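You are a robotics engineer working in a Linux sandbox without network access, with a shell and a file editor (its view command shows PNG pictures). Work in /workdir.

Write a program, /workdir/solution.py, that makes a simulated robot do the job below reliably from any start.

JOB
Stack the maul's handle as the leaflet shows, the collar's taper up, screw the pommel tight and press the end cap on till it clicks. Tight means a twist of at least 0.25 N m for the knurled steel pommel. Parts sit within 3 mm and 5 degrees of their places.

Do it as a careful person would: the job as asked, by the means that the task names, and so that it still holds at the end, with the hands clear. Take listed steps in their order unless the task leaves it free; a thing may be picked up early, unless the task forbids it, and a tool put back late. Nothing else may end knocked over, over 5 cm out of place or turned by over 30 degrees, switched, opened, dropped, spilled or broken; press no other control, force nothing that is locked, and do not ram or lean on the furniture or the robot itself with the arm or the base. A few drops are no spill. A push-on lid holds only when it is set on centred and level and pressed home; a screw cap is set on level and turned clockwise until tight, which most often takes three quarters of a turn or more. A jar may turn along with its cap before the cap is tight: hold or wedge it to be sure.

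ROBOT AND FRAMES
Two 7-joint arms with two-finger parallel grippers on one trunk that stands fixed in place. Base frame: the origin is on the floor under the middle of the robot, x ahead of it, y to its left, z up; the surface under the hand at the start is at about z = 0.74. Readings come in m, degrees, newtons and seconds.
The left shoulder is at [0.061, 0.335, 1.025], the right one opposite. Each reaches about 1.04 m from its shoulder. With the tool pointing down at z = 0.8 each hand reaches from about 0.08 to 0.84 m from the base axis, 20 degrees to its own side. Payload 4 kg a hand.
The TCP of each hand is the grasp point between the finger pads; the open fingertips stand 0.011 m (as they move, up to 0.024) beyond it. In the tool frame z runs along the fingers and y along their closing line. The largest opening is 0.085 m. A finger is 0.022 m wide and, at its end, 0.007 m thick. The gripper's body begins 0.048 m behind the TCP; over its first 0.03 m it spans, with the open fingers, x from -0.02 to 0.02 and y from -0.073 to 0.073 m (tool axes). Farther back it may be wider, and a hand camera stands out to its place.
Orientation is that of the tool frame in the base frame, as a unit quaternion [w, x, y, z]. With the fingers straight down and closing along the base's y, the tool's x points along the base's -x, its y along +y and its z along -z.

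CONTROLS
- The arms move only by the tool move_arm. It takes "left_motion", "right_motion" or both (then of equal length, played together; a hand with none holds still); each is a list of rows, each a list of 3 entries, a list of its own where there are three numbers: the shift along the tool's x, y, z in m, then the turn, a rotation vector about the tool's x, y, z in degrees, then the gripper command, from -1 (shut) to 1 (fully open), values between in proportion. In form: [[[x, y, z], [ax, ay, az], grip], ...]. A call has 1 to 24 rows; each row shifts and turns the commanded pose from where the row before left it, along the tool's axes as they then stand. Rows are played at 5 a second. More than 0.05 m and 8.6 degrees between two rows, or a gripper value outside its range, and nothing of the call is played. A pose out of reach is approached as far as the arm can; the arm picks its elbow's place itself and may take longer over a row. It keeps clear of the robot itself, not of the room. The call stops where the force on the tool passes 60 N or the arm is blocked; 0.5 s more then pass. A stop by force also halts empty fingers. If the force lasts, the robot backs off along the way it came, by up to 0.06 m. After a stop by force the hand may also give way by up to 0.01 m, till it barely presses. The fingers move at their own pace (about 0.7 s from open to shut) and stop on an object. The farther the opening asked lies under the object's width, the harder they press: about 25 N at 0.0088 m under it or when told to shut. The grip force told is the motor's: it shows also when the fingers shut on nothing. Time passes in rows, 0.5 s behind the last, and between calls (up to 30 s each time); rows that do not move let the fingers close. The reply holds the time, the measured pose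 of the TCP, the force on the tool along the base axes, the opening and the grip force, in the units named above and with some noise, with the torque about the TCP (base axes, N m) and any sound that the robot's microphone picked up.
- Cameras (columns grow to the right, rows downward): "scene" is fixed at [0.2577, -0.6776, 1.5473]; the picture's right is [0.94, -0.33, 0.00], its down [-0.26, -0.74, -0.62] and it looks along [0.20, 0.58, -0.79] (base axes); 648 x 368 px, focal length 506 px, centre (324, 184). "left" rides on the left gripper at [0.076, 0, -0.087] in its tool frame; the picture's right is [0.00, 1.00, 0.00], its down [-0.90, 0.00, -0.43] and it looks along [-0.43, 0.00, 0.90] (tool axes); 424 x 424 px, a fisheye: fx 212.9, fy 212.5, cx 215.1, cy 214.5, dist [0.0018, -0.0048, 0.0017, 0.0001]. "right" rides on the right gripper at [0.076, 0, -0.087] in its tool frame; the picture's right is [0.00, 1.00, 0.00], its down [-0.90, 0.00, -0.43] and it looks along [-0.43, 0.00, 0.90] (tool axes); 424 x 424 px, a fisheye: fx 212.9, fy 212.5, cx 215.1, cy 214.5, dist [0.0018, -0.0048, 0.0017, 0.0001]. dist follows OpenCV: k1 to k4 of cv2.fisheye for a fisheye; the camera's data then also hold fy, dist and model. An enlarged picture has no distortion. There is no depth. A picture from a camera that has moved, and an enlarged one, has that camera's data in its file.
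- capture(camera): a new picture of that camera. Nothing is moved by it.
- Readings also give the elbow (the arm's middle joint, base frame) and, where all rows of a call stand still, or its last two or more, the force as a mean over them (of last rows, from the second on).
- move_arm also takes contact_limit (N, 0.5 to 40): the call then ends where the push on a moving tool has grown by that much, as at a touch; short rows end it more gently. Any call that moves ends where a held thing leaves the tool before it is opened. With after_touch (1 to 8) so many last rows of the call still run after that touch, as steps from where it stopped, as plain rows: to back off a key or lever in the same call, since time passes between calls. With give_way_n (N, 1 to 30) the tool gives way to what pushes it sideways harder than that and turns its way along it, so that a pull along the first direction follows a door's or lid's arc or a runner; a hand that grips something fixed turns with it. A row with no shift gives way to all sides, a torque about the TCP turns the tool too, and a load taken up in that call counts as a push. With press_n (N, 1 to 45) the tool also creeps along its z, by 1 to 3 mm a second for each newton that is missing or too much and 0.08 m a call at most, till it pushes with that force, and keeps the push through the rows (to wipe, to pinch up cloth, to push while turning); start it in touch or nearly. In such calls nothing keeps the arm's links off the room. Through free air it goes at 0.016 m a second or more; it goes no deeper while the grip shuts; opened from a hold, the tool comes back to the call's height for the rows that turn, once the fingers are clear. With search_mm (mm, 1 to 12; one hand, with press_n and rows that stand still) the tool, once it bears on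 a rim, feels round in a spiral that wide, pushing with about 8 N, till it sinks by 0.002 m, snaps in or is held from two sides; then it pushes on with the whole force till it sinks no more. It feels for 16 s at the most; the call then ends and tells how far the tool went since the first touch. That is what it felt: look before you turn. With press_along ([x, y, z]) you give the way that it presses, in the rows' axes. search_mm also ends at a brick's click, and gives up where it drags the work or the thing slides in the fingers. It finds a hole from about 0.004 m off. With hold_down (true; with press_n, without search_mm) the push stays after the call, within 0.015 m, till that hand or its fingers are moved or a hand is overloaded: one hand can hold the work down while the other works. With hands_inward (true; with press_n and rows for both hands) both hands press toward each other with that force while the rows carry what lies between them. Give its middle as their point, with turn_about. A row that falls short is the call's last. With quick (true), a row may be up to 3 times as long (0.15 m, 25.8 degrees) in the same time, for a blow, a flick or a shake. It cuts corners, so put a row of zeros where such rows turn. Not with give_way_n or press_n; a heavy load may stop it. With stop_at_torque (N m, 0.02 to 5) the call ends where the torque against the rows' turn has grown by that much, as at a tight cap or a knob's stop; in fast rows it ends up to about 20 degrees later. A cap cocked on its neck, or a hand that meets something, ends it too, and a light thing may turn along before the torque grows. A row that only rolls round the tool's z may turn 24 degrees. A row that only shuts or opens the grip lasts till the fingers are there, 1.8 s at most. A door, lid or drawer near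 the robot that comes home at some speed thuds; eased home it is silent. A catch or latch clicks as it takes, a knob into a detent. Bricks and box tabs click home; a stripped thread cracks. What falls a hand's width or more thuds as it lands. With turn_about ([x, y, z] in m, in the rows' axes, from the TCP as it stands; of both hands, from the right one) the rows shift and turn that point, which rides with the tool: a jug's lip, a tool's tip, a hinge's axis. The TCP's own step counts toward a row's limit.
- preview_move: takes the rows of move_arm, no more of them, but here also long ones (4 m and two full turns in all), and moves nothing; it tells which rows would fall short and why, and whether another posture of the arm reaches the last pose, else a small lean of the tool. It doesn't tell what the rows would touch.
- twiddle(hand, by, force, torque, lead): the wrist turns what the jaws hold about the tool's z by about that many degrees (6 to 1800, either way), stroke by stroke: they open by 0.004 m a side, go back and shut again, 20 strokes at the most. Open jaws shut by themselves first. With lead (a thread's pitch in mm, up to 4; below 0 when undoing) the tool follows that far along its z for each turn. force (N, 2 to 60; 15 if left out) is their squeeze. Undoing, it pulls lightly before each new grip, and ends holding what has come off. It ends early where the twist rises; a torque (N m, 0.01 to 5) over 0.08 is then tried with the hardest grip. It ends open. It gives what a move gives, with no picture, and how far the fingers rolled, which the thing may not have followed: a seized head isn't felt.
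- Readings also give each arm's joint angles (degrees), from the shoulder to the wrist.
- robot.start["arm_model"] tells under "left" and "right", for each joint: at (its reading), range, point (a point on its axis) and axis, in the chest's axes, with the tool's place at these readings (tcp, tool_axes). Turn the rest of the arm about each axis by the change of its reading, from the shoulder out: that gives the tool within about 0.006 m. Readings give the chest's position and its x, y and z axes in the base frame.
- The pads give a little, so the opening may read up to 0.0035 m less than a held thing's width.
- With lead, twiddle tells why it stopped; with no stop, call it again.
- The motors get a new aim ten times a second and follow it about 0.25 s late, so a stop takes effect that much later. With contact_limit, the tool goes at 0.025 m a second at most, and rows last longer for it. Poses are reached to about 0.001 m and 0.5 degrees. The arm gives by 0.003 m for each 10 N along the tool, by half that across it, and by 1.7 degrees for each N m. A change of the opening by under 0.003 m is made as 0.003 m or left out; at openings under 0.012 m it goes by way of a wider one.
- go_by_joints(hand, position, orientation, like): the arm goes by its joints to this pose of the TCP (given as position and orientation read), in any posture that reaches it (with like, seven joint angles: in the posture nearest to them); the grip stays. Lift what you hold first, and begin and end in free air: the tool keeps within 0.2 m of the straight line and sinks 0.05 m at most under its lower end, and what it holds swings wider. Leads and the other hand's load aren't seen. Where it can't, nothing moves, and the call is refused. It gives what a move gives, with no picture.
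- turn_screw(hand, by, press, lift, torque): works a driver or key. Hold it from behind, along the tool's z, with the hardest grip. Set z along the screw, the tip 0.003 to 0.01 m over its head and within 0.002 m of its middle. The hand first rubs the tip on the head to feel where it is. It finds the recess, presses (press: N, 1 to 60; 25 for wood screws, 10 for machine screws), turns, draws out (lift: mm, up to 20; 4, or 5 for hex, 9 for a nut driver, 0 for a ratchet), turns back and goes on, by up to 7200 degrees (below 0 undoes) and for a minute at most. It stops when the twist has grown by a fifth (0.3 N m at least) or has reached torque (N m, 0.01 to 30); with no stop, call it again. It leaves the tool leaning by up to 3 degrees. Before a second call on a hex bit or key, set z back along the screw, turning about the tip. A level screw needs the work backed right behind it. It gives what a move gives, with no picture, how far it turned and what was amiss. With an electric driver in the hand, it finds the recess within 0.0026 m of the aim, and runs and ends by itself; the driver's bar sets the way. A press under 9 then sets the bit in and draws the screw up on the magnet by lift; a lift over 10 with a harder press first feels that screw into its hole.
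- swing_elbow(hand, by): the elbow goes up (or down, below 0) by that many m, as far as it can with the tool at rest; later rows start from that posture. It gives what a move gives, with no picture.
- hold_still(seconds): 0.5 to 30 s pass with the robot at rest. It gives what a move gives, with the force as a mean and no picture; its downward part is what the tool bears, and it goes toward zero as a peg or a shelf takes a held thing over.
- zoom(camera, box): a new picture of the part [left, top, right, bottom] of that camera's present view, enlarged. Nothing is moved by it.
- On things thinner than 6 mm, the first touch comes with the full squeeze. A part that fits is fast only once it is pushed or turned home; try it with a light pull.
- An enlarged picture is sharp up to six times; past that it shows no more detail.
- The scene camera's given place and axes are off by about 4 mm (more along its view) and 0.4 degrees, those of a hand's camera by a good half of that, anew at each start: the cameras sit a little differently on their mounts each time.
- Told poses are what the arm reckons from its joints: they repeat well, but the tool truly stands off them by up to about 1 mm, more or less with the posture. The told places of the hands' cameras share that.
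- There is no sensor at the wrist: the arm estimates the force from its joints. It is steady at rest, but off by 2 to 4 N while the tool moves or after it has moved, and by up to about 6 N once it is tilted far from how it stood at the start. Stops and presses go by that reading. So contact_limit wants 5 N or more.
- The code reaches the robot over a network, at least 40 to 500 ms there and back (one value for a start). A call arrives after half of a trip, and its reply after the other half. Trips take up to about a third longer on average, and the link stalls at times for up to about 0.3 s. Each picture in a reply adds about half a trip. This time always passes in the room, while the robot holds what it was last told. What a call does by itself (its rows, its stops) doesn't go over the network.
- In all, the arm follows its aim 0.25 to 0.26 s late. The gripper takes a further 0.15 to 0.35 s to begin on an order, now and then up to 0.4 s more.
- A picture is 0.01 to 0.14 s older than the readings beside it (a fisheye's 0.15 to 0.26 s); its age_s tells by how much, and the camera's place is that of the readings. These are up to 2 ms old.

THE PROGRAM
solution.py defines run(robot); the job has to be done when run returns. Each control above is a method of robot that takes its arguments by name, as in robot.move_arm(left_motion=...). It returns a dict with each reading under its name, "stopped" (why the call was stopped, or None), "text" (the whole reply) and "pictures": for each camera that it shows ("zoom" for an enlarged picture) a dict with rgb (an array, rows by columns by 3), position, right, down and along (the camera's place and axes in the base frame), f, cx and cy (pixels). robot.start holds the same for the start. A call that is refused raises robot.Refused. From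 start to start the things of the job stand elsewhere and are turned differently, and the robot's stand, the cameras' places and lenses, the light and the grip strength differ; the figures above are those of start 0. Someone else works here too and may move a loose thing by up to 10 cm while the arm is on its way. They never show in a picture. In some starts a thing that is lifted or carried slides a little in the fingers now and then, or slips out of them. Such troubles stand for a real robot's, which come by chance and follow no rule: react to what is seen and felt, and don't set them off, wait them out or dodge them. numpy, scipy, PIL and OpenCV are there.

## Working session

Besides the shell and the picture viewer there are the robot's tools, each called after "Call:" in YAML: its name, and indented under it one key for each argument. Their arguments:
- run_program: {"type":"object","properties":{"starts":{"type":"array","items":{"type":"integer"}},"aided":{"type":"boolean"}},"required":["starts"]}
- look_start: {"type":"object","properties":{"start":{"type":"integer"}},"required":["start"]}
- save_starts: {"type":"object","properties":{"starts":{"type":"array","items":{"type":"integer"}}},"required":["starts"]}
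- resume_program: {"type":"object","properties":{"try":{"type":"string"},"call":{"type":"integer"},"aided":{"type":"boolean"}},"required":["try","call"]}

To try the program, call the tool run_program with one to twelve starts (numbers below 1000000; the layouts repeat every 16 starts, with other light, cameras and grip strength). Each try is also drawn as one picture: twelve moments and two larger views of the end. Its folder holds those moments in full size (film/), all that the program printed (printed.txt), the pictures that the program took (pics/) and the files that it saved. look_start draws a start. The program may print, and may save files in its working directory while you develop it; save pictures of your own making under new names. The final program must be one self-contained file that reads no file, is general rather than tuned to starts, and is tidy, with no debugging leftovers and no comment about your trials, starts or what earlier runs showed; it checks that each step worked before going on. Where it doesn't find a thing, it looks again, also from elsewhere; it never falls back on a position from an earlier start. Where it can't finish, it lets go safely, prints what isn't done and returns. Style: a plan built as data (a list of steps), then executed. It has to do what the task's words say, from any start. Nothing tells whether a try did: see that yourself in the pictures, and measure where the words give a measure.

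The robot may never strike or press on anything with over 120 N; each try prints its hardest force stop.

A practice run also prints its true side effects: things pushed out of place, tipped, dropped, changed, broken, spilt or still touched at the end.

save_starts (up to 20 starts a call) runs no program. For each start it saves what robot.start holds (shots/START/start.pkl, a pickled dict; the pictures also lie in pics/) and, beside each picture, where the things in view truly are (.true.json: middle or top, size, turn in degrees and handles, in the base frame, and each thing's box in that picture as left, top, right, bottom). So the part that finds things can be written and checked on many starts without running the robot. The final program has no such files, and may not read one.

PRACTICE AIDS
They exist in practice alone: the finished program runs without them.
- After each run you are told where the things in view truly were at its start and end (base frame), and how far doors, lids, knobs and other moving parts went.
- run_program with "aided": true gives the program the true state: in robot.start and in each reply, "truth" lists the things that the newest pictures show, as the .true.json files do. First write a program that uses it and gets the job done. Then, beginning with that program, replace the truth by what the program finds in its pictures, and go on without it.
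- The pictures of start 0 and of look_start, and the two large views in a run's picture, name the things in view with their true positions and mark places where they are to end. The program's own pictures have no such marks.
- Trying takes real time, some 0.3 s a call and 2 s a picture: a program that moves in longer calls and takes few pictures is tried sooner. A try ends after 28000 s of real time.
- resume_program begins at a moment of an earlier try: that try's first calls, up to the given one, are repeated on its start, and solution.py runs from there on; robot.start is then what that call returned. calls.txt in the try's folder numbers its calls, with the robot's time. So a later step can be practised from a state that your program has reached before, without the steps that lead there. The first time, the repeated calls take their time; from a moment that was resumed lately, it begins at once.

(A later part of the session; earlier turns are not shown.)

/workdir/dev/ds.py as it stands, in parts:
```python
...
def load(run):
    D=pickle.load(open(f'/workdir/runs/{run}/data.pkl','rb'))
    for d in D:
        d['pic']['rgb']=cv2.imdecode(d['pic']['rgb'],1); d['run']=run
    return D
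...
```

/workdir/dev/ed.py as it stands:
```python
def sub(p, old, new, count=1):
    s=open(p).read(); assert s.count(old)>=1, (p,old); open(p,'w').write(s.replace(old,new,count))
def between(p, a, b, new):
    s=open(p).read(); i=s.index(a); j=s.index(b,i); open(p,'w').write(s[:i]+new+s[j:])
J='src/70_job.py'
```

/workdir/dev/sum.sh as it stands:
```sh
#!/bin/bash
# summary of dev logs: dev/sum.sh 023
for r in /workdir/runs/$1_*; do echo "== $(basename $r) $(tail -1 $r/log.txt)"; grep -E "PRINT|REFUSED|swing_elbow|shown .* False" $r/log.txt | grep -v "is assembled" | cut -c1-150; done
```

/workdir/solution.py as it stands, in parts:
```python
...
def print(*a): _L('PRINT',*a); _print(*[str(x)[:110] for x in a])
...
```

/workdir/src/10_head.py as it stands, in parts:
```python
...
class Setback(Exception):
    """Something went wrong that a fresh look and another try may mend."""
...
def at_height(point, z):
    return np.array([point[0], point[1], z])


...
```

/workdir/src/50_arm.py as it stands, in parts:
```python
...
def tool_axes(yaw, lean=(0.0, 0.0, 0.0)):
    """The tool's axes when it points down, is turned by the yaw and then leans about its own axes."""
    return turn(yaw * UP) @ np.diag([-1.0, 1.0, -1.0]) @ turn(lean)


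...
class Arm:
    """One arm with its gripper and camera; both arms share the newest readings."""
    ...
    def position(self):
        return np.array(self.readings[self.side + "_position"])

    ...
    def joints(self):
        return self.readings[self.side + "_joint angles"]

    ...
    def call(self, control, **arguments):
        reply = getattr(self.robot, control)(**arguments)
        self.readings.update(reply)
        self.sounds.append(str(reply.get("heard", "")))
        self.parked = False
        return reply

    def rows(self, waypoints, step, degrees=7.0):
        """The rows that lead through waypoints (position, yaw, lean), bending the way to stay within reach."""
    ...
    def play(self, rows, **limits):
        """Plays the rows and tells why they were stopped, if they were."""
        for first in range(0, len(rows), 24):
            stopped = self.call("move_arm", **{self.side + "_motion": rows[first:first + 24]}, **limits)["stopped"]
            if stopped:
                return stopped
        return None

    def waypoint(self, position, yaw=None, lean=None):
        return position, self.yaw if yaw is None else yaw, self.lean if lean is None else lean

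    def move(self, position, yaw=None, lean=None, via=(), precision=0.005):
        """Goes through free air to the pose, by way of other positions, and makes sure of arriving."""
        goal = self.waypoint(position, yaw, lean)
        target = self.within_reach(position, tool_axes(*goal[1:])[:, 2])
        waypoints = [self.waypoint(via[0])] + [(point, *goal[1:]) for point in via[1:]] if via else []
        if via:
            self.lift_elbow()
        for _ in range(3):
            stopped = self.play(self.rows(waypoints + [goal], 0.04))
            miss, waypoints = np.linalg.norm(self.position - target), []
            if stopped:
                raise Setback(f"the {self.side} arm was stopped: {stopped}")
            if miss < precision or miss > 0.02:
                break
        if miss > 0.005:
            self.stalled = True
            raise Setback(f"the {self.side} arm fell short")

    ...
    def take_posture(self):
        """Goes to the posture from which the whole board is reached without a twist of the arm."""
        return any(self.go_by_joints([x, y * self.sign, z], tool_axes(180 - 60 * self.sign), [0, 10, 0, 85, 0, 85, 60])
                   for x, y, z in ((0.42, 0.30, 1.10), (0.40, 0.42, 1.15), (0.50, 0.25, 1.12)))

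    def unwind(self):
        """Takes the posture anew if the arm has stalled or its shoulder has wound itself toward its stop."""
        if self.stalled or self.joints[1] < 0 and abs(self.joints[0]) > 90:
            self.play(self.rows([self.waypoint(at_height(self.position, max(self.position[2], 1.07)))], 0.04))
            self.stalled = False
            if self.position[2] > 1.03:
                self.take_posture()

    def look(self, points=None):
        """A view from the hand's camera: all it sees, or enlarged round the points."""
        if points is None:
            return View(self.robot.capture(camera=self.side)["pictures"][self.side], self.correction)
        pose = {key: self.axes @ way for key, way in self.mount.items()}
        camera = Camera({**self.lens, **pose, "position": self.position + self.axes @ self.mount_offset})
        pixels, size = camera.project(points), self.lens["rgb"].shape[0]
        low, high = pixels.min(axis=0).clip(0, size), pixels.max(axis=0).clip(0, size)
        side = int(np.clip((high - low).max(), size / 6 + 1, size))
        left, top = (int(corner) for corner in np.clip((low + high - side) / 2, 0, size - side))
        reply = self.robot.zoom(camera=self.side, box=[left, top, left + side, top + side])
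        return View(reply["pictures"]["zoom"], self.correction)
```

```bash
cd /workdir && dev/sum.sh 025; for r in runs/025_*; do echo == $r; grep -E "posture|go_by" $r/log.txt | cut -c1-210 | head -30; done
```

```text
== 025_start33  709.1 elbows (-0.5208, 0.346) board [510.0, -92.0] cpu 16.72215528 pics 91
== 025_start36  665.5 elbows (-0.3449, 0.4921) board [394.0, 62.0] cpu 17.171497609 pics 91
 207.1 PRINT stack part 5 (orange): the fingers missed the orange
 231.8    swing_elbow left None  z 0.9028 F [-1.0, -0.3, -0.1] o 0.0455 [-35.0, 12.0, -72.2, 133.6, 17.2, 45.3, 24.5] 
== 025_start38  673.8 elbows (-0.3449, 0.3429) board [456.0, 90.0] cpu 17.914497145 pics 95
 108.7 PRINT stack part 1 (collar): the right arm was stopped: stopped in row 1 (right hand): the held thing left the tool; the commanded pose is now 
 638.4 PRINT set the cap on: the right arm was stopped: stopped in row 3 (right hand): the held thing left the tool; the commanded pose is now the mea
== runs/025_start33
   0.0 STEP bring the arms into posture
   0.0    go_by_joints left None  z 1.1004 F [-0.4, -2.0, -1.9] o 0.0853 [1.6, 6.8, -3.2, 89.3, 0.3, 84.0, 55.3] 
   5.2    go_by_joints right None  z 1.1001 F [-1.4, 0.6, -1.7] o 0.0853 [3.9, 6.6, -0.8, 89.5, 0.1, 83.9, 55.6] 
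 468.7    go_by_joints left None  z 1.0602 F [-0.3, -2.4, -4.1] o 0.0853 [19.0, 31.6, -2.9, 105.0, 95.4, -68.1, -46.1] 
 664.0    go_by_joints left None  z 1.0996 F [-0.1, -1.2, -0.5] o 0.0853 [-0.4, 7.0, -5.6, 89.2, 0.6, 84.0, 54.8] 
== runs/025_start36
   0.0 STEP bring the arms into posture
   0.0    go_by_joints left None  z 1.1004 F [-1.0, 0.7, -1.3] o 0.0851 [6.4, 6.6, 2.2, 89.4, -0.4, 84.1, 56.1] 
  11.2    go_by_joints right None  z 1.1 F [0.2, 1.1, 0.0] o 0.0851 [4.0, 6.6, -0.5, 89.4, 0.0, 83.8, 55.6] 
 220.1   posture left [-65.6, 24.7, -118.5, 118.8, 22.5, 74.9, 12.4] elbow [0.117, 0.4921, 1.4088] at [0.2571, 0.2225, 1.0198] w/line_up/fly/move 
 331.4   posture right [90.4, 46.8, 44.9, 62.7, -31.0, 82.0, -21.6] elbow [0.0647, -0.0199, 1.3097] at [0.2565, 0.2226, 0.9513] thread_on/w/lower_to/feel 
 333.3   posture right [90.5, 47.8, 44.1, 65.4, -31.5, 78.4, -20.9] elbow [0.0642, -0.0149, 1.304] at [0.2563, 0.2225, 0.9268] thread_on/w/lower_to/feel 
 334.9   posture right [90.5, 47.8, 44.1, 65.4, -31.4, 78.5, -20.9] elbow [0.0642, -0.0149, 1.304] at [0.2565, 0.2225, 0.9273] stack/put_on/let_go/work_fingers 
 435.3    go_by_joints right None  z 1.0593 F [0.7, 4.0, -0.6] o 0.0849 [27.8, 32.6, -2.3, 103.1, 103.7, -76.4, -45.8] 
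 623.5    go_by_joints right None  z 1.0998 F [1.2, 1.3, -1.6] o 0.0849 [1.0, 6.8, -4.0, 89.4, 0.4, 83.8, 54.9] 
== runs/025_start38
   0.0 STEP bring the arms into posture
   0.0    go_by_joints left None  z 1.1005 F [0.3, -1.2, -1.1] o 0.0853 [0.9, 6.8, -4.3, 89.2, 0.6, 84.0, 54.9] 
   5.7    go_by_joints right None  z 1.1004 F [0.0, 2.6, 0.0] o 0.0853 [6.7, 6.7, 2.3, 89.3, -0.1, 84.2, 55.8] 
 410.4   posture left [94.2, 33.8, 63.0, 81.2, -29.9, 83.0, -35.6] elbow [0.051, 0.091, 1.3711] at [0.3129, -0.0768, 1.0198] w/line_up/fly/move 
 413.2   posture left [94.1, 35.3, 61.1, 87.4, -31.6, 75.9, -33.7] elbow [0.0509, 0.0822, 1.365] at [0.3119, -0.0745, 0.9759] put_on/w/line_up/move 
 414.6   posture left [94.0, 35.5, 61.0, 87.0, -31.6, 76.1, -33.8] elbow [0.051, 0.0809, 1.3639] at [0.3123, -0.0763, 0.9762] put_on/w/line_up/move 
 415.5   posture left [94.1, 35.3, 61.1, 87.2, -31.5, 76.1, -33.8] elbow [0.0511, 0.0819, 1.365] at [0.3118, -0.0754, 0.9768] put_on/w/line_up/move 
 416.3   posture left [93.4, 36.7, 59.7, 89.4, -32.7, 72.9, -32.7] elbow [0.053, 0.0738, 1.359] at [0.3125, -0.0754, 0.9538] thread_on/w/lower_to/feel 
 418.6   posture left [93.4, 36.8, 59.7, 89.5, -32.8, 72.8, -32.6] elbow [0.053, 0.0738, 1.359] at [0.3123, -0.0755, 0.9528] set_pommel_on/put_on/let_go/work_fingers 
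 420.1   posture left [94.5, 34.3, 62.2, 84.2, -30.2, 79.6, -35.0] elbow [0.0501, 0.0889, 1.369] at [0.3126, -0.0757, 1.0009] <genexpr>/above_maul/fly/move 
 421.5   posture left [94.7, 34.3, 62.3, 84.2, -30.1, 79.5, -35.1] elbow [0.0489, 0.0879, 1.369] at [0.3122, -0.0757, 1.0007] carry_out/screw_pommel/hold_head/work_fingers 
 423.3    go_by_joints left None  z 1.0597 F [0.3, -3.0, -1.4] o 0.0853 [6.0, 26.8, -0.7, 114.4, 111.6, -83.8, -37.9] 
 609.3    go_by_joints left None  z 1.0999 F [2.0, -1.3, 0.3] o 0.0848 [6.6, 6.5, 2.5, 89.6, -0.4, 83.8, 55.8] 
```

```bash
cd /workdir && grep -A40 "STEP set the cap on" runs/025_start38/log.txt | cut -c1-190; cat src/10_head.py src/20_shapes.py src/30_view.py src/40_find.py src/50_arm.py > solution.py; cat >> solution.py <<'EOF'

def run(robot):
    robot.start['pictures'] = {'left': robot.capture(camera='left')['pictures']['left']}
    r = dict(robot.start)
    a = Arm(robot, 'left', r)
    a.grip = -1
    print(a.joints, a.yaw)
    a.unwind()
    print(a.joints, a.position, a.opening, a.yaw, r['clock'])
EOF
```

```text
 625.0 STEP set the cap on
 625.0   choose cap [407.1, 93.1, 760.7] right 231 0.0 True
 629.1   #88 id ('cap', 0, {'cap': 0.43}) small [410.0, 94.0] true brass end cap err [1.7, -1.0, 1.3] tilt 0
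 637.1   picked cap 0.0176 [0.3, -0.0, 18.6]
 637.1    move_arm right stopped in row 3 (right hand): the held thing left the tool; the comma  z 0.8139 F [-0.9, 3.2, -0.2] o 0.0
 638.4 PRINT set the cap on: the right arm was stopped: stopped in row 3 (right hand): the held thing left the tool; the commanded pose is now the measured one
 642.9   #90 id None  [389.0, 53.0] true brass end cap err [-0.2, -2.8, 3.0] tilt 0
 642.9   #90 id ('cap', 0, {'cap': 0.23}) small [388.0, 55.0] true brass end cap err [-0.0, -1.0, 0.7] tilt 0
 642.9   choose cap [389.0, 55.0, 760.7] right 230 0.0 True
 648.4   #91 id ('cap', 0, {'cap': 0.44}) small [391.0, 57.0] true brass end cap err [0.5, -0.1, 1.5] tilt 0
 654.9   picked cap 0.0164 [0.3, 0.0, 18.0]
 658.6   #92 maul 0.53 tilt 0.1 [312.5, -76.4, 850.7] true maul head err [0.5, -0.4, -0.3] tilt 0
 658.6   #92 maul 0.53 tilt 0.1 [312.5, -76.4, 850.7] true maul head err [0.5, -0.4, -0.3] tilt 0
 661.1   lined [1.0, 0.0, 17.9] 1.7 miss [-0.1, -0.1]
 662.9   lowered 940.5 941.3 [-1.4, 0.3, 1.1]
 662.9    move_arm right None snap z 0.9622 F [-2.0, 1.0, 17.2] o 0.0164
 665.8   lowered 930.5 937.8 [-2.0, 1.0, 17.2]
 665.8   #93 maul 0.49 tilt 0.1 [312.7, -76.6, 850.9] true maul head err [0.7, -0.6, -0.1] tilt 0
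 669.9   #94 maul 0.48 tilt 0.2 [311.8, -76.7, 850.3] true maul head err [-0.2, -0.7, -0.7] tilt 0
 669.9   #94 shown cap True 0.68 0.1 [0.4, 0.8] true brass end cap err [0.1, -0.7, 0.0] tilt 0
 669.9 STEP press the cap home
 669.9 STEP take the hands away
 673.8 PRINT The maul is assembled.
 673.8 elbows (-0.3449, 0.3429) board [456.0, 90.0] cpu 17.914497145 pics 95
```

Call:
resume_program:
  try: "023_start38"
  call: 310

```text
start 38: the program ran to its end; ended at 435 s after 5 calls; force stops 0; side effects: maul pommel is still touched; picture: runs/026_start38/film.png
truly, at the start (base frame, m): maul head middle [0.284, -0.054, 0.851], turned -101.0 degrees; brass collar middle [0.544, -0.182, 0.76], turned 174.0 degrees; black leather washer middle [0.62, 0.398, 0.758], turned 33.0 degrees; red leather washer middle [0.37, -0.026, 0.758], turned 8.0 degrees; brass shim middle [0.421, -0.138, 0.763], turned -91.0 degrees; orange leather washer middle [0.509, 0.029, 0.759], turned -10.0 degrees; cream leather washer middle [0.502, 0.087, 0.759], turned 147.0 degrees; orange leather washer middle [0.467, -0.235, 0.759], turned 2.0 degrees; cream leather washer middle [0.408, 0.344, 0.759], turned 88.0 degrees; brass shim middle [0.429, 0.232, 0.763], turned -91.0 degrees; red leather washer middle [0.466, 0.178, 0.758], turned 35.0 degrees; black leather washer middle [0.611, -0.163, 0.758], turned -97.0 degrees; knurled steel pommel middle [0.337, 0.355, 0.76], turned -115.0 degrees; brass end cap middle [0.407, 0.094, 0.76], turned 180.0 degrees; maul board middle [0.456, 0.091, 0.753], turned -91.0 degrees
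truly, at the end (base frame, m): maul head middle [0.308, -0.044, 0.851], turned -102.0 degrees; brass collar middle [0.308, -0.044, 0.832], turned 174.0 degrees; black leather washer middle [0.308, -0.044, 0.92], turned 32.0 degrees; red leather washer middle [0.308, -0.044, 0.852], turned 14.0 degrees; brass shim middle [0.308, -0.044, 0.858], turned -91.0 degrees; orange leather washer middle [0.309, -0.044, 0.865], turned -12.0 degrees; cream leather washer middle [0.308, -0.044, 0.876], turned 148.0 degrees; orange leather washer middle [0.308, -0.044, 0.887], turned -1.0 degrees; cream leather washer middle [0.308, -0.044, 0.898], turned 76.0 degrees; brass shim middle [0.308, -0.044, 0.905], turned -92.0 degrees; red leather washer middle [0.308, -0.044, 0.911], turned 34.0 degrees; black leather washer middle [0.308, -0.044, 0.843], turned -96.0 degrees; knurled steel pommel middle [0.314, 0.027, 1.051], turned -115.0 degrees; brass end cap middle [0.407, 0.094, 0.76], turned 180.0 degrees; maul board middle [0.456, 0.091, 0.753], turned -91.0 degrees
[175.3, -36.8, 93.5, 98.9, 37.5, 80.7, -92.4] 184.3562803519444
[174.2, -33.4, 90.5, 90.5, 33.6, 89.1, -88.5] [0.314  0.0266 1.0696] 0.0368 184.3562803519444 434.1
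```

```bash
cd /workdir && cat src/10_head.py src/20_shapes.py src/30_view.py src/40_find.py src/50_arm.py > /tmp/base.py; cp /tmp/base.py solution.py; cat >> solution.py <<'EOF'

def run(robot):
    robot.start['pictures'] = {'left': robot.capture(camera='left')['pictures']['left']}
    r = dict(robot.start)
    a = Arm(robot, 'left', r)
    a.grip = -1
    a.play(a.rows([a.waypoint(at_height(a.position, 1.07))], 0.04))
    def go(p, axes, like):
        q = np.roll(Rotation.from_matrix(axes).as_quat(), 1)
        try:
            rep = a.call("go_by_joints", hand='left', position=list(map(float, p)), orientation=q.tolist(), **({'like': like} if like else {}))
            print('OK', p, like, a.joints, r['clock'], rep['stopped']); return True
        except robot.Refused as e:
            print('REF', p, like, str(e)[:300])
    go([0.42,0.30,1.10], tool_axes(120), [0,10,0,85,0,85,60])
    go(a.position, a.axes, [50,10,0,85,0,85,-60])
    go([0.30,0.335,1.15], tool_axes(180), [0,-10,0,110,0,85,0])
    go([0.42,0.30,1.10], tool_axes(180), [0,10,0,85,0,85,0])
    go([0.42,0.30,1.10], tool_axes(120), [0,10,0,85,0,85,60])
EOF
```

```text
(no output)
```

Call:
resume_program:
  try: "023_start38"
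  call: 310

```text
start 38: the program ran to its end; ended at 435 s after 7 calls; force stops 0; side effects: maul pommel is still touched; picture: runs/027_start38/film.png
truly, at the start (base frame, m): maul head middle [0.284, -0.054, 0.851], turned -101.0 degrees; brass collar middle [0.544, -0.182, 0.76], turned 174.0 degrees; black leather washer middle [0.62, 0.398, 0.758], turned 33.0 degrees; red leather washer middle [0.37, -0.026, 0.758], turned 8.0 degrees; brass shim middle [0.421, -0.138, 0.763], turned -91.0 degrees; orange leather washer middle [0.509, 0.029, 0.759], turned -10.0 degrees; cream leather washer middle [0.502, 0.087, 0.759], turned 147.0 degrees; orange leather washer middle [0.467, -0.235, 0.759], turned 2.0 degrees; cream leather washer middle [0.408, 0.344, 0.759], turned 88.0 degrees; brass shim middle [0.429, 0.232, 0.763], turned -91.0 degrees; red leather washer middle [0.466, 0.178, 0.758], turned 35.0 degrees; black leather washer middle [0.611, -0.163, 0.758], turned -97.0 degrees; knurled steel pommel middle [0.337, 0.355, 0.76], turned -115.0 degrees; brass end cap middle [0.407, 0.094, 0.76], turned 180.0 degrees; maul board middle [0.456, 0.091, 0.753], turned -91.0 degrees
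truly, at the end (base frame, m): maul head middle [0.308, -0.044, 0.851], turned -102.0 degrees; brass collar middle [0.308, -0.044, 0.832], turned 174.0 degrees; black leather washer middle [0.308, -0.044, 0.92], turned 32.0 degrees; red leather washer middle [0.308, -0.044, 0.852], turned 14.0 degrees; brass shim middle [0.308, -0.044, 0.858], turned -91.0 degrees; orange leather washer middle [0.309, -0.044, 0.865], turned -12.0 degrees; cream leather washer middle [0.308, -0.044, 0.876], turned 148.0 degrees; orange leather washer middle [0.308, -0.044, 0.887], turned -1.0 degrees; cream leather washer middle [0.308, -0.044, 0.898], turned 76.0 degrees; brass shim middle [0.308, -0.044, 0.905], turned -92.0 degrees; red leather washer middle [0.308, -0.044, 0.911], turned 34.0 degrees; black leather washer middle [0.308, -0.044, 0.843], turned -96.0 degrees; knurled steel pommel middle [0.314, 0.027, 1.051], turned -115.0 degrees; brass end cap middle [0.407, 0.094, 0.76], turned 180.0 degrees; maul board middle [0.456, 0.091, 0.753], turned -91.0 degrees
REF [0.42, 0.3, 1.1] [0, 10, 0, 85, 0, 85, 60] it found no way there; nothing moved
REF [0.314  0.0266 1.0696] [50, 10, 0, 85, 0, 85, -60] it found no way there; nothing moved
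REF [0.3, 0.335, 1.15] [0, -10, 0, 110, 0, 85, 0] it found no way there; nothing moved
REF [0.42, 0.3, 1.1] [0, 10, 0, 85, 0, 85, 0] it found no way there; nothing moved
REF [0.42, 0.3, 1.1] [0, 10, 0, 85, 0, 85, 60] it found no way there; nothing moved
```

```bash
cd /workdir && cp /tmp/base.py solution.py; cat >> solution.py <<'EOF'

def run(robot):
    robot.start['pictures'] = {'left': robot.capture(camera='left')['pictures']['left']}
    r = dict(robot.start)
    a = Arm(robot, 'left', r)
    a.grip = -1
    a.play(a.rows([a.waypoint(at_height(a.position, 1.07))], 0.04))
    def go(p, axes, like):
        q = np.roll(Rotation.from_matrix(axes).as_quat(), 1)
        try:
            rep = a.call("go_by_joints", hand='left', position=list(map(float, p)), orientation=q.tolist(), **({'like': like} if like else {}))
            print('OK', p, like, a.joints, r['clock'], rep['stopped']); return True
        except robot.Refused as e:
            print('REF', p, like, str(e)[:300])
    for p in ([0.33,0.08,1.07],[0.37,0.2,1.08],[0.42,0.3,1.1],[0.40,0.43,1.08]):
        a.play(a.rows([a.waypoint(np.array(p))], 0.04)); print(a.position, a.joints, r['left_elbow'])
        if go([0.42,0.30,1.10], tool_axes(120), [0,10,0,85,0,85,60]): break
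EOF
```

```text
(no output)
```

Call:
resume_program:
  try: "023_start38"
  call: 310

```text
start 38: the program ran to its end; ended at 445 s after 6 calls; force stops 0; side effects: maul pommel is still touched; picture: runs/028_start38/film.png
truly, at the start (base frame, m): maul head middle [0.284, -0.054, 0.851], turned -101.0 degrees; brass collar middle [0.544, -0.182, 0.76], turned 174.0 degrees; black leather washer middle [0.62, 0.398, 0.758], turned 33.0 degrees; red leather washer middle [0.37, -0.026, 0.758], turned 8.0 degrees; brass shim middle [0.421, -0.138, 0.763], turned -91.0 degrees; orange leather washer middle [0.509, 0.029, 0.759], turned -10.0 degrees; cream leather washer middle [0.502, 0.087, 0.759], turned 147.0 degrees; orange leather washer middle [0.467, -0.235, 0.759], turned 2.0 degrees; cream leather washer middle [0.408, 0.344, 0.759], turned 88.0 degrees; brass shim middle [0.429, 0.232, 0.763], turned -91.0 degrees; red leather washer middle [0.466, 0.178, 0.758], turned 35.0 degrees; black leather washer middle [0.611, -0.163, 0.758], turned -97.0 degrees; knurled steel pommel middle [0.337, 0.355, 0.76], turned -115.0 degrees; brass end cap middle [0.407, 0.094, 0.76], turned 180.0 degrees; maul board middle [0.456, 0.091, 0.753], turned -91.0 degrees
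truly, at the end (base frame, m): maul head middle [0.308, -0.044, 0.851], turned -102.0 degrees; brass collar middle [0.308, -0.044, 0.832], turned 174.0 degrees; black leather washer middle [0.308, -0.044, 0.92], turned 32.0 degrees; red leather washer middle [0.308, -0.044, 0.852], turned 14.0 degrees; brass shim middle [0.308, -0.044, 0.858], turned -91.0 degrees; orange leather washer middle [0.309, -0.044, 0.865], turned -12.0 degrees; cream leather washer middle [0.308, -0.044, 0.876], turned 148.0 degrees; orange leather washer middle [0.308, -0.044, 0.887], turned -1.0 degrees; cream leather washer middle [0.308, -0.044, 0.898], turned 76.0 degrees; brass shim middle [0.308, -0.044, 0.905], turned -92.0 degrees; red leather washer middle [0.308, -0.044, 0.911], turned 34.0 degrees; black leather washer middle [0.308, -0.044, 0.843], turned -96.0 degrees; knurled steel pommel middle [0.419, 0.301, 1.082], turned -179.0 degrees; brass end cap middle [0.407, 0.094, 0.76], turned 180.0 degrees; maul board middle [0.456, 0.091, 0.753], turned -91.0 degrees
[0.3297 0.0793 1.0693] [161.6, -33.5, 83.5, 95.1, 33.4, 89.1, -84.2] [0.2792, 0.391, 1.379]
REF [0.42, 0.3, 1.1] [0, 10, 0, 85, 0, 85, 60] it found no way there; nothing moved
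[0.3701 0.2009 1.0807] [138.2, -38.7, 70.7, 98.2, 36.4, 95.0, -72.8] [0.259, 0.4948, 1.3572]
OK [0.42, 0.3, 1.1] [0, 10, 0, 85, 0, 85, 60] [7.4, 6.5, 3.3, 89.6, -0.4, 83.9, 55.9] 444.7 None
```

```bash
cd /workdir && cat > /tmp/e2.py <<'EOF'
exec(open('dev/ed.py').read())
A='src/50_arm.py'
between(A,'    def unwind(self):','    def look(self','''    def unwind(self):
        """Takes the posture anew if the arm has stalled or its shoulder has wound itself toward its stop."""
        if self.stalled or self.joints[1] < 0 and abs(self.joints[0]) > 90:
            self.stalled = False
            for point in np.linspace(at_height(self.position, 1.08), [0.42, 0.30 * self.sign, 1.10], 5):
                self.glide([self.waypoint(point)])
                if self.position[2] > 1.03 and self.take_posture():
                    return

''')
sub(A,'''    def move(self, position, yaw=None''','''    def glide(self, waypoints):
        stopped = self.play(self.rows(waypoints, 0.04))
        if stopped:
            raise Setback(f"the {self.side} arm was stopped: {stopped}")

    def move(self, position, yaw=None''')
sub(A,'''            stopped = self.play(self.rows(waypoints + [goal], 0.04))
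            miss, waypoints = np.linalg.norm(self.position - target), []
            if stopped:
                raise Setback(f"the {self.side} arm was stopped: {stopped}")
''','''            self.glide(waypoints + [goal])
            miss, waypoints = np.linalg.norm(self.position - target), []
''')
EOF
python /tmp/e2.py; cat src/10_head.py src/20_shapes.py src/30_view.py src/40_find.py src/50_arm.py > /tmp/base.py; cp /tmp/base.py solution.py; cat >> solution.py <<'EOF'

def run(robot):
    robot.start['pictures'] = {'left': robot.capture(camera='left')['pictures']['left']}
    r = dict(robot.start)
    a = Arm(robot, 'left', r)
    a.grip = -1
    print(a.position, a.joints, r['left_elbow'], a.opening)
    for p in np.linspace(a.position, [0.315,0.05,a.position[2]], 8)[1:]:
        a.glide([a.waypoint(p)]); print(a.position, a.joints, r['left_elbow'])
    a.unwind(); print(a.position, a.joints, r['left_elbow'])
EOF
python - <<'EOF'
import pickle
s=pickle.load(open('/workdir/shots/0/start.pkl','rb'))
print([j['range'] for j in s['arm_model']['left']['joints']] if 'joints' in s['arm_model']['left'] else s['arm_model']['left'])
EOF
```

```text
{'at': [14.32, 20.6, -24.46, 71.85, 8.39, 89.27, 142.51], 'range': [[-175.0, 175.0], [-126.0, 126.0], [-175.0, 175.0], [2.0, 145.0], [-175.0, 175.0], [-117.0, 117.0], [-175.0, 175.0]], 'point': [[0.06, 0.33, -0.1284], [0.0613, 0.3352, 0.0], [0.1346, 0.3231, 0.1969], [0.2025, 0.2998, 0.3948], [0.364, 0.1679, 0.3931], [0.448, 0.1033, 0.3917], [0.4479, 0.1032, 0.2243]], 'axis': [[0.0, 0.0, -1.0], [0.2474, 0.9689, 0.0], [0.3409, -0.087, 0.9361], [0.6007, 0.7861, -0.1457], [0.7933, -0.6087, -0.0128], [0.6087, 0.7934, 0.0003], [0.0002, 0.0002, -1.0]], 'slides': [False, False, False, False, False, False, False], 'tcp': [0.4479, 0.1032, 0.0822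], 'tool_axes': [[-1.0, 0.0, -0.0002], [0.0, 1.0, 0.0002], [0.0002, 0.0002, -1.0]]}
```

Call:
resume_program:
  try: "023_start38"
  call: 308

```text
start 38: the program ran to its end; ended at 447 s after 10 calls; force stops 0; side effects: maul pommel is still touched; picture: runs/029_start38/film.png
truly, at the start (base frame, m): maul head middle [0.284, -0.054, 0.851], turned -101.0 degrees; brass collar middle [0.544, -0.182, 0.76], turned 174.0 degrees; black leather washer middle [0.62, 0.398, 0.758], turned 33.0 degrees; red leather washer middle [0.37, -0.026, 0.758], turned 8.0 degrees; brass shim middle [0.421, -0.138, 0.763], turned -91.0 degrees; orange leather washer middle [0.509, 0.029, 0.759], turned -10.0 degrees; cream leather washer middle [0.502, 0.087, 0.759], turned 147.0 degrees; orange leather washer middle [0.467, -0.235, 0.759], turned 2.0 degrees; cream leather washer middle [0.408, 0.344, 0.759], turned 88.0 degrees; brass shim middle [0.429, 0.232, 0.763], turned -91.0 degrees; red leather washer middle [0.466, 0.178, 0.758], turned 35.0 degrees; black leather washer middle [0.611, -0.163, 0.758], turned -97.0 degrees; knurled steel pommel middle [0.337, 0.355, 0.76], turned -115.0 degrees; brass end cap middle [0.407, 0.094, 0.76], turned 180.0 degrees; maul board middle [0.456, 0.091, 0.753], turned -91.0 degrees
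truly, at the end (base frame, m): maul head middle [0.308, -0.044, 0.851], turned -102.0 degrees; brass collar middle [0.308, -0.044, 0.832], turned 174.0 degrees; black leather washer middle [0.308, -0.044, 0.92], turned 32.0 degrees; red leather washer middle [0.308, -0.044, 0.852], turned 14.0 degrees; brass shim middle [0.308, -0.044, 0.858], turned -91.0 degrees; orange leather washer middle [0.309, -0.044, 0.865], turned -12.0 degrees; cream leather washer middle [0.308, -0.044, 0.876], turned 148.0 degrees; orange leather washer middle [0.308, -0.044, 0.887], turned -1.0 degrees; cream leather washer middle [0.308, -0.044, 0.898], turned 76.0 degrees; brass shim middle [0.308, -0.044, 0.905], turned -92.0 degrees; red leather washer middle [0.308, -0.044, 0.911], turned 34.0 degrees; black leather washer middle [0.308, -0.044, 0.843], turned -96.0 degrees; knurled steel pommel middle [0.419, 0.3, 1.081], turned -179.0 degrees; brass end cap middle [0.407, 0.094, 0.76], turned 180.0 degrees; maul board middle [0.456, 0.091, 0.753], turned -91.0 degrees
[0.3381 0.3553 0.8116] [133.8, -31.3, 130.4, 136.8, 49.7, 31.5, -48.3] [0.2199, 0.4742, 1.387] 0.0368
[0.3342 0.3116 0.8115] [143.1, -30.6, 131.0, 137.6, 49.5, 30.8, -57.2] [0.238, 0.4431, 1.3892]
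[0.3315 0.2683 0.8115] [153.3, -30.3, 132.7, 136.9, 47.9, 30.4, -64.4] [0.253, 0.409, 1.39]
[0.3277 0.2247 0.8114] [162.4, -31.1, 133.0, 135.2, 47.2, 31.4, -72.1] [0.2682, 0.3789, 1.387]
[0.3256 0.1802 0.8123] [170.9, -32.4, 132.9, 132.2, 46.2, 33.4, -78.5] [0.2808, 0.3489, 1.3821]
[0.3212 0.1369 0.8114] [175.3, -37.0, 126.9, 128.7, 50.6, 38.8, -89.9] [0.31, 0.3351, 1.3639]
[0.319  0.0944 0.8115] [175.3, -48.9, 111.7, 124.4, 61.2, 53.3, -105.9] [0.3731, 0.3421, 1.3059]
[0.3171 0.0715 0.8125] [175.4, -65.6, 94.7, 121.7, 70.7, 73.8, -117.6] [0.4399, 0.3489, 1.204]
[0.4195 0.2999 1.0993] [3.2, 6.7, -1.7, 89.5, 0.3, 83.9, 54.8] [0.1089, 0.333, 1.443]
```

```bash
cd /workdir && cat src/20_shapes.py src/30_view.py src/40_find.py; awk 'length>120{print FILENAME": "FNR": "length}' src/*.py
```

```text
# ---------------------------------------------------------------- shapes

class Shape:
    """A turned solid, given by its section: (radius, height) corners in mm, counter-clockwise."""

    CELL = 0.25 * MM

    def __init__(self, section, unsure=(0.0, 0.0)):
        corners = np.array(section, float) * MM
        self.radius, self.height = corners.max(axis=0)
        self.corners = corners - [0.0, self.height / 2]
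        self.unsure = np.array(unsure) - self.height / 2
        sides = np.roll(corners, -1, axis=0) - corners
        self.normals = np.c_[sides[:, 1], -sides[:, 0]] / np.linalg.norm(sides, axis=1)[:, None]
        cells = np.round(corners / self.CELL).astype(np.int32) + [0, 2]
        solid = np.zeros(cells.max(axis=0)[::-1] + 3, np.uint8)
        self.solid = cv2.erode(cv2.fillPoly(solid, [cells], 1), np.ones((5, 5), np.uint8)) > 0

    def hides(self, points, eye):
        """Which of the points, in the shape's own axes, lie behind it as seen from the eye."""
        rays = eye - points
        rays /= np.linalg.norm(rays, axis=1)[:, None]
        steps = np.geomspace(0.8 * MM, math.hypot(2 * self.radius, self.height), 36)
        probes = points[:, None] + rays[:, None] * steps[:, None]
        rows = np.clip((probes[..., 2] + self.height / 2) / self.CELL + 2.5, 0, self.solid.shape[0] - 1)
        columns = np.minimum(np.hypot(probes[..., 0], probes[..., 1]) / self.CELL + 0.5, self.solid.shape[1] - 1)
        return self.solid[rows.astype(int), columns.astype(int)].any(axis=1)

    def outline(self, centre, axis, eye):
        """Points on the edges that the eye sees, and the edges' directions there."""
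        toward = eye - centre
        across = unit(np.cross(axis, toward + 1e-6))
        frame = np.c_[np.cross(across, axis), across, axis]
        eye = toward @ frame
        spacing = self.radius / 12
        points, tangents = [], []
        for i, (r, z) in enumerate(self.corners):
            normal, next_corner = self.normals[i], self.corners[(i + 1) % len(self.corners)]
            previous = self.normals[i - 1]
            if r > 0 and previous[0] * normal[1] > previous[1] * normal[0]:
                angles = np.linspace(0, 2 * np.pi, max(24, int(2 * np.pi * r / spacing)), endpoint=False)
                c, s = np.cos(angles), np.sin(angles)
                before, after = (n[0] * (eye[0] * c - r) + n[1] * (eye[2] - z) > 0 for n in (previous, normal))
                seen = (before ^ after) | (before & after & (previous @ normal < 0.9))
                points.append(np.c_[r * c, r * s, np.full_like(c, z)][seen])
                tangents.append(np.c_[-s, c, 0 * c][seen])
            graze = (r - normal[1] * (eye[2] - z) / normal[0]) / eye[0] if normal[0] > 0.05 else 2.0
            if abs(graze) < 1:
                side = next_corner - (r, z)
                count = max(1, int(np.linalg.norm(side) / spacing))
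                line = (r, z) + side * ((np.arange(count) + 0.5) / count)[:, None]
                for s in (math.sqrt(1 - graze ** 2), -math.sqrt(1 - graze ** 2)):
                    points.append(np.c_[line[:, 0] * graze, line[:, 0] * s, line[:, 1]])
                    tangents.append(np.tile(unit([side[0] * graze, side[0] * s, side[1]]), (count, 1)))
        points, tangents = np.vstack(points), np.vstack(tangents)
        keep = ~self.hides(points, eye) & ~((points[:, 2] > self.unsure[0]) & (points[:, 2] < self.unsure[1]))
        return centre + points[keep] @ frame.T, tangents[keep] @ frame.T


def washer(radius, height):
    """A leather washer; its rounded edges make it look a little smaller than it is."""
    return Shape([(5.9, 0), (radius - 0.45, 0), (radius - 0.15, height), (5.35, height)])


SHAPES = {
    "collar": Shape([(5.7, 0), (20.8, 0), (20.9, 4), (15.5, 13), (5.7, 13)]),
    "black": washer(15, 9),
    "red": washer(16, 9),
    "orange": washer(17, 11),
    "cream": washer(17, 11),
    "shim": Shape([(5.7, 0), (16.25, 0), (16.25, 3), (5.7, 3)]),
    "pommel": Shape([(4.7, 0), (16.6, 0), (18, 13), (4.5, 13)]),
    "cap": Shape([(0, 0), (8.55, 0), (8.8, 7.7), (8.2, 8.7), (6.4, 10.9), (3.5, 12.5), (0, 13)]),
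}


def maul_shape(stacked):
    """The head with its tang and the given parts on it; the loose parts' own edges are left out."""
    section = [(0, 0), (27, 0), (29, 2), (29, 68), (27, 70), (23, 70), (23, 72)]
    z = HEAD_HEIGHT / MM
    for kind in stacked:
        radius, height = SHAPES[kind].radius / MM - 0.01 * len(section), SHAPES[kind].height / MM
        section += [(radius, z), (radius, z + height)]
        z += height
    unsure = (HEAD_HEIGHT + MM / 10, (z + 0.1) * MM) if stacked else (0.0, 0.0)
    if z < 167:
        section += [(4.95, z), (4.95, 167)]
        z = 168.5
    section += [(4, z), (4, 191), (3, 191), (3, 193), (0, 193)]
    return Shape(section, unsure)


# ---------------------------------------------------------------- pictures

class Camera:
    """Where a camera stands and how it maps the room to pixels."""

    def __init__(self, data, correction=np.zeros(6)):
        axes = np.c_[data["right"], data["down"], data["along"]]
        self.eye = data["position"] + axes @ correction[:3]
        self.axes = axes @ turn(correction[3:])
        self.focal = np.array([data["f"], data.get("fy", data["f"])])
        self.middle = np.array([data["cx"], data["cy"]])
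        self.fisheye = data.get("model") == "fisheye"
        self.dist = data.get("dist")

    def project(self, points):
        local = (np.asarray(points) - self.eye) @ self.axes
        if not self.fisheye:
            return self.middle + self.focal * local[..., :2] / np.maximum(local[..., 2:], 1e-3)
        off_axis = np.linalg.norm(local[..., :2], axis=-1, keepdims=True) + 1e-9
        angle = np.arctan2(off_axis, local[..., 2:])
        angle = angle * (1 + sum(k * angle ** (2 * i + 2) for i, k in enumerate(self.dist)))
        return self.middle + self.focal * local[..., :2] * angle / off_axis

    def on_level(self, point, z):
        """Where the line of sight through the point meets the level z."""
        return self.eye + (point - self.eye) * (z - self.eye[2]) / (point[2] - self.eye[2])


def sample(image, pixels):
    """The image's values at the given pixels, which may have any leading shape."""
    flat = np.asarray(pixels, np.float32).reshape(-1, 2)
    width = min(len(flat), 1024)
    padded = np.resize(flat, (-(-len(flat) // width), width, 2))
    values = cv2.remap(image, padded, None, cv2.INTER_LINEAR, borderMode=cv2.BORDER_REPLICATE)
    return values.reshape(-1, *image.shape[2:])[:len(flat)].reshape(*np.shape(pixels)[:-1], *image.shape[2:])


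def edge_tensor(rgb, blur):
    """Per pixel the three numbers that give the colour edge's strength across any direction."""
    smooth = cv2.GaussianBlur(np.log(rgb.astype(np.float32) + 30), (0, 0), blur)
    gx, gy = (cv2.Sobel(smooth, -1, dx, 1 - dx, scale=1 / 8) for dx in (1, 0))
    return np.dstack([(gx * gx).mean(axis=2), (gx * gy).mean(axis=2), (gy * gy).mean(axis=2)])


def strength_across(tensor, normals):
    nx, ny = normals[..., 0], normals[..., 1]
    return np.sqrt(np.maximum(tensor[..., 0] * nx * nx + 2 * tensor[..., 1] * nx * ny + tensor[..., 2] * ny * ny, 0))


class View(Camera):
    """A picture, with the means to lay the edges of a model onto it."""

    def __init__(self, picture, correction=np.zeros(6)):
        super().__init__(picture, correction)
        self.rgb = np.ascontiguousarray(picture["rgb"])
        self.tensor = edge_tensor(self.rgb, 1.0)
        self.faint = 0.008 + 1.5 * float(np.median(np.sqrt(self.tensor[..., 0] + self.tensor[..., 2])))

    def shows(self, pixels, margin=2):
        size = np.array(self.rgb.shape[1::-1])
        inside = ((pixels >= margin) & (pixels < size - margin)).all(axis=-1)
        return inside & (np.linalg.norm(pixels - size / 2, axis=-1) < 0.52 * size[0]) if self.fisheye else inside

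    def colours(self, points):
        """The logarithms of red, green and blue at each of the points."""
        return np.log(sample(cv2.GaussianBlur(self.rgb, (0, 0), 0.8), self.project(points)) + 8.0)

    def colour(self, points):
        return np.median(self.colours(points), axis=0)

    def trace(self, points, tangents):
        """The pixels of edge points and the edges' normals in the picture."""
        pixels = self.project(points)
        along = self.project(points + 1e-4 * tangents) - pixels
        normals = along[:, ::-1] * [1, -1]
        return pixels, normals / (np.linalg.norm(normals, axis=1)[:, None] + 1e-12)

    def strength(self, pixels, normals):
        return strength_across(sample(self.tensor, pixels), normals) * self.shows(pixels)

    def agreement(self, points, tangents):
        """From 0 to 1: how much of the model's outline lies on sharp edges of the picture."""
        pixels, normals = self.trace(points, tangents)
        steps = np.array([-4.0, -0.6, 0.0, 0.6, 4.0])
        across = self.strength(pixels[:, None] + normals[:, None] * steps[:, None], normals[:, None])
        along = self.strength(pixels, normals[:, ::-1] * [1, -1])
        ridge = across[:, 1:4].max(axis=1) - np.maximum(across[:, [0, 4]].mean(axis=1), 0.7 * along)
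        ridge = np.maximum(ridge, 0)
        return float(np.mean(ridge / (ridge + self.faint)))

    def slide(self, points, tangents, ways, reach):
        """The shift along two ways, up to the reach, that lays the outline best on the edges, and its worth."""
        pixels, normals = self.trace(points, tangents)
        rates = np.stack([(self.project(points + 1e-4 * way) - pixels) / 1e-4 for way in ways])
        count = int(min(reach * np.linalg.norm(rates, axis=2).mean(axis=1).max() / 1.5, 22)) + 1
        steps = np.linspace(-reach, reach, 2 * count + 1)
        shifts = np.stack(np.meshgrid(steps, steps), axis=-1).reshape(-1, 2)
        few = slice(None, None, max(1, len(points) // 70))
        edges = self.strength(pixels[few] + np.einsum("sw,wnk->snk", shifts, rates[:, few]), normals[few])
        worth = (edges / (edges + 2 * self.faint)).mean(axis=1)
        return shifts[worth.argmax()] @ np.array(ways), float(worth.max())

    def snap(self, points, tangents, motions, slack, spans=(5, 4, 3, 2, 2), first=0.0):
        """Amounts of the given small motions of the points that put them on the nearest edges.

        Each motion is an array like the points; slack is how far each may plausibly go."""
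        motions, amounts = np.array(motions), np.zeros(len(motions)) + first
        stiffness = np.diag(1 / np.square(slack))
        for span in spans:
            moved = points + np.tensordot(amounts, motions, 1)
            pixels, normals = self.trace(moved, tangents)
            steps = np.arange(-span - 0.5, span + 0.75, 0.5)
            edges = self.strength(pixels[:, None] + normals[:, None] * steps[:, None], normals[:, None])
            peaks = (edges[:, 1:-1] > edges[:, :-2]) & (edges[:, 1:-1] >= edges[:, 2:])
            best = 1 + (np.sqrt(edges[:, 1:-1]) * peaks * np.exp(-0.5 * (steps[1:-1] / span) ** 2)).argmax(axis=1)
            low, top, high = (edges[np.arange(len(best)), best + k] for k in (-1, 0, 1))
            gaps = steps[best] + np.clip(0.25 * (high - low) / np.maximum(2 * top - low - high, 1e-9), -0.5, 0.5)
            trust = peaks.any(axis=1) * top ** 2 / (top ** 2 + self.faint ** 2)
            rates = ((self.project(moved + 1e-4 * motions) - pixels) / 1e-4 * normals).sum(axis=2).T
            change = np.zeros(len(motions))
            for _ in range(4):
                weights = 0.25 * trust / (1 + ((gaps - rates @ change) / (0.4 * span)) ** 2)
                change = np.linalg.solve(rates.T @ (weights[:, None] * rates) + stiffness,
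                                         rates.T @ (weights * gaps) - stiffness @ amounts)
            amounts += change
        return amounts

    def fit(self, shape, centre, axis, reach, height_slack, tilt_slack):
        """The shape's centre, axis and agreement after moving it onto the picture's edges."""
        level = np.eye(3)[:2]
        if reach:
            centre = centre + self.slide(*shape.outline(centre, axis, self.eye), level, reach)[0]
        start = centre
        for spans in [(10, 7, 5)] * (tilt_slack > 3) + [(5, 4, 3), (3, 2, 2)]:
            points, tangents = shape.outline(centre, axis, self.eye)
            points = points + (start - centre)
            hinges = np.linalg.svd(axis[None])[2][1:]
            motions = [np.broadcast_to(way, points.shape) for way in np.eye(3)]
            motions += [np.cross(hinge, points - start) for hinge in hinges]
            slack = [0.02, 0.02, height_slack] + [math.radians(tilt_slack)] * 2
            first = np.r_[centre - start, 0, 0]
            amounts = self.snap(points, tangents, motions, slack, spans, first)
            centre, axis = start + amounts[:3], turn(np.degrees(amounts[3:] @ hinges)) @ axis
        return centre, axis, self.agreement(*shape.outline(centre, axis, self.eye))


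def camera_correction(sightings, z):
    """The shift and turn, in its own axes, that makes a camera see one upright maul in all the sightings.

    Each sighting is a view with the maul's centre and axis in it; z is the centre's true height.
    Also gives the largest misfit that is left."""
    rows, misfits = [], []
    for (view, centre, axis), rise in product(sightings, (-0.03, 0.09)):
        point = centre + rise * axis
        rows.append(np.c_[view.axes, np.radians(np.cross(view.axes.T, point - view.eye).T), -np.eye(3)[:, :2]])
        misfits.append((z + rise) * UP - point)
    rows, misfits = np.vstack(rows), np.concatenate(misfits)
    stiffness = np.diag([0.1] * 3 + [0.001] * 3 + [0.0] * 2) ** 2
    solution = np.linalg.solve(rows.T @ rows + stiffness, rows.T @ misfits)
    return solution[:6], np.abs(rows @ solution - misfits).max()


# ---------------------------------------------------------------- finding things

@dataclass
class Board:
    """The grey board, its long side across the robot."""
    centre: np.ndarray
    yaw: float

    def place(self, x, y):
        return self.centre + x * heading(self.yaw) + y * heading(self.yaw + 90)

    def edge(self, point):
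        """How far inside the nearest edge the point is, and the way out across that edge."""
        ways = [heading(self.yaw + 90 * k) for k in range(4)]
        depths = [BOARD_HALF[k % 2] - (point - self.centre) @ way for k, way in enumerate(ways)]
        return min(depths), ways[int(np.argmin(depths))]

    def level(self, point):
        return BOARD_Z if self.edge(point)[0] > 0 else TABLE_Z

    def rim(self, count=24):
        """Points along the edges and the way out at each."""
        points, ways = [], []
        for k in range(4):
            out, along = heading(self.yaw + 90 * k), heading(self.yaw + 90 * k + 90)
            spread = np.linspace(-0.98, 0.98, count)[:, None] * BOARD_HALF[1 - k % 2]
            points.append(self.centre + BOARD_HALF[k % 2] * out + spread * along)
            ways.append(np.tile(out, (count, 1)))
        return np.vstack(points), np.vstack(ways)


def find_board(views):
    """The board, as the rectangle that is grey inside and has the table's green round it; None if unseen."""
    cell = 2 * MM
    xs, ys = np.arange(-0.1, 1.1, cell), np.arange(-0.9, 0.9, cell)
    grid = np.dstack([*np.meshgrid(xs, ys), np.full((len(ys), len(xs)), BOARD_Z)])
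    greens = []
    for view in views:
        pixels = view.project(grid)
        light = np.log(cv2.blur(sample(view.rgb, pixels).astype(np.float32), (3, 3)) + 10)
        greens.append(np.where(view.shows(pixels), greenness_of(light), np.nan))

    def contrast(board):
        points, ways = board.rim()
        outside, inside = ((points + side * ways - grid[0, 0])[:, :2] / cell for side in (0.004, -0.004))
        return sum(np.nansum(np.clip(sample(green, outside) - sample(green, inside), -0.15, 0.15))
                   for green in greens) / (0.15 * len(points))

    def best_near(board, reach, step, yaws):
        shifts = np.arange(-reach, reach + step / 2, step)
        return max((Board(board.centre + [dx, dy, 0], board.yaw + yaw) for dx in shifts for dy in shifts
                    for yaw in yaws), key=contrast)

    scores = []
    for yaw in range(-10, 11, 2):
        points, ways = Board(np.zeros(3), yaw).rim()
        kernel = np.zeros((451, 301), np.float32)
        for side in (0.005, 0.012, -0.005, -0.012):
            columns, rows = np.round((points + side * ways)[:, :2] / cell + (150, 225)).astype(int).T
            kernel[rows, columns] = np.sign(side)
        score = sum(cv2.filter2D(np.nan_to_num(np.clip(green, -0.1, 0.4), nan=0.1), -1, kernel) for green in greens)
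        scores.append((score.max(), yaw, grid.reshape(-1, 3)[score.argmax()]))
    _, yaw, centre = max(scores, key=lambda entry: entry[0])
    board = best_near(Board(centre, yaw), 0.008, 0.002, np.arange(-1.5, 1.6, 0.5))
    return board if contrast(board) > 0.4 else None


def round_things(view, middle, half, z, radii, least):
    """Places on the level z that have edges all round them within the radii (mm), the clearest first."""
    xs, ys = (middle[k] + np.arange(-half[k], half[k], MM) for k in range(2))
    grid = np.dstack([*np.meshgrid(xs, ys), np.full((len(ys), len(xs)), z)])
    pixels = view.project(grid)
    tensor = edge_tensor(sample(cv2.GaussianBlur(view.rgb, (0, 0), 0.7), pixels), 1.0)
    faint = 0.004 + 2 * np.median(np.sqrt(tensor[..., 0] + tensor[..., 2]))
    shown, votes = view.shows(pixels), []
    for angle in range(0, 360, 20):
        way = heading(angle)[:2]
        edge = np.maximum(strength_across(tensor, way) - strength_across(tensor, heading(angle + 90)), 0) * shown
        spoke = np.zeros((2 * radii[1] + 1,) * 2, np.uint8)
        cv2.line(spoke, *(tuple(int(round(v)) for v in radii[1] + r * way) for r in radii), 1)
        votes.append(cv2.dilate((edge / (edge + faint)).astype(np.float32), spoke, borderValue=0))
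    score = cv2.GaussianBlur(np.sort(votes, axis=0)[1:10].mean(axis=0), (0, 0), 1.0)
    peaks = (score == ndimage.maximum_filter(score, radii[0] + radii[1])) & (score > least)
    return list(grid[peaks][np.argsort(-score[peaks])])


@dataclass(eq=False)
class Part:
    """A loose part; its votes add up how well each kind has matched it in all pictures."""
    kind: str
    centre: np.ndarray
    axis: np.ndarray
    votes: Counter = field(default_factory=Counter)

    @property
    def shape(self):
        return SHAPES[self.kind]

    @property
    def sure(self):
        rival = max((vote for kind, vote in self.votes.items() if kind != self.kind), default=0.0)
        return self.votes[self.kind] - rival > 0.15


def warmth_of(colour):
    return colour[..., 0] - colour[..., 2]


def greenness_of(colour):
    return colour[..., 1] - (colour[..., 0] + colour[..., 2]) / 2


def kinds_by_colour(view, top, radius, surround, grey):
    """The kinds of part that the colours of a top face allow; grey is the board's colour."""
    colour = view.colour(circles(top, radius * np.array([0.5, 0.62, 0.75])))
    red, green, blue = colour - grey
    warmth, light = red - blue, colour.max() - view.colour(surround).max()
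    hue = (red - green) / max(warmth, 0.1)
    if warmth > 0.2 and hue > 0.76:
        return ["red"]
    if warmth > 0.3:
        allowed = {"orange": hue > 0.36, "collar": hue < 0.42, "shim": hue < 0.42, "cap": hue < 0.36 and warmth > 0.55}
    else:
        # Glare whitens a brass face but leaves its walls yellow.
        warmths = warmth_of(view.colours(circles(top, radius * np.linspace(0.05, 1.25, 40))) - grey)
        glaring = light > -0.15 and np.percentile(warmths, 97) > 0.28
        allowed = {"pommel": True, "black": light < 0.3, "cream": light > -0.15, "collar": glaring, "shim": glaring}
    return [kind for kind in allowed if allowed[kind]]


def resting_fit(view, kind, spot, board, grey):
    """Centre, axis and agreement of a part of that kind lying near the spot, flat or else propped up."""
    shape, (depth, out) = SHAPES[kind], board.edge(spot)
    levels = [BOARD_Z] * int(depth > -0.012) + [TABLE_Z] * int(depth < 0)
    flat = max((view.fit(shape, view.on_level(spot, level + shape.height / 2), UP, 0.009, 0.0007, 0.5)
                for level in levels), key=lambda fit: fit[2])
    if kind == "shim" and warmth_of(view.colour(circle(flat[0], 0.002)) - grey) > 0.2:
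        return view.fit(shape, view.on_level(flat[0], BOARD_Z + SHIM_RISE + shape.height / 2), UP, 0.002, 0.0007, 0.5)
    guesses = []
    if -0.03 < depth < 0.008:
        guesses += [(BOARD_Z, tilt * np.cross(UP, out)) for tilt in (28, 40, 52)]
    if flat[2] < 0.55:
        guesses += [(levels[0] + shape.height / 2 + 0.004, 18 * heading(way)) for way in range(0, 360, 60)]
    fits = [view.fit(shape, view.on_level(spot, z), turn(tilt) @ UP, 0.011, 0.002, 10) for z, tilt in guesses]
    return max([flat] + [fit for fit in fits if tilt_of(fit[1]) > 5 and fit[2] > flat[2] + 0.05],
               key=lambda fit: fit[2])


def identify(view, spot, small, board, grey, earlier=None):
    """The part that the view shows at the spot, or None; earlier is what was known of it."""
    kinds = kinds_by_colour(view, spot, 0.008 if small else 0.016, circle(spot, 0.032), grey)
    kinds = [kind for kind in kinds if (kind == "cap") == small]
    fits = {kind: resting_fit(view, kind, spot, board, grey) for kind in kinds}
    fits = {kind: fit for kind, fit in fits.items() if fit[2] > 0.42}
    if not fits:
        return None
    votes = Counter(earlier.votes if earlier else {})
    for kind, (centre, axis, agreement) in fits.items():
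        shape = SHAPES[kind]
        length = len(shape.outline(centre, axis, view.eye)[0]) * shape.radius / 12
        votes[kind] += (agreement - 0.3) * length / 0.2
    kind = max(votes, key=votes.get)
    return Part(kind, *fits[kind][:2], votes) if kind in fits else None


src/50_arm.py: 100: 121
src/70_job.py: 90: 122
src/70_job.py: 165: 123
src/70_job.py: 169: 122
src/70_job.py: 284: 122
```

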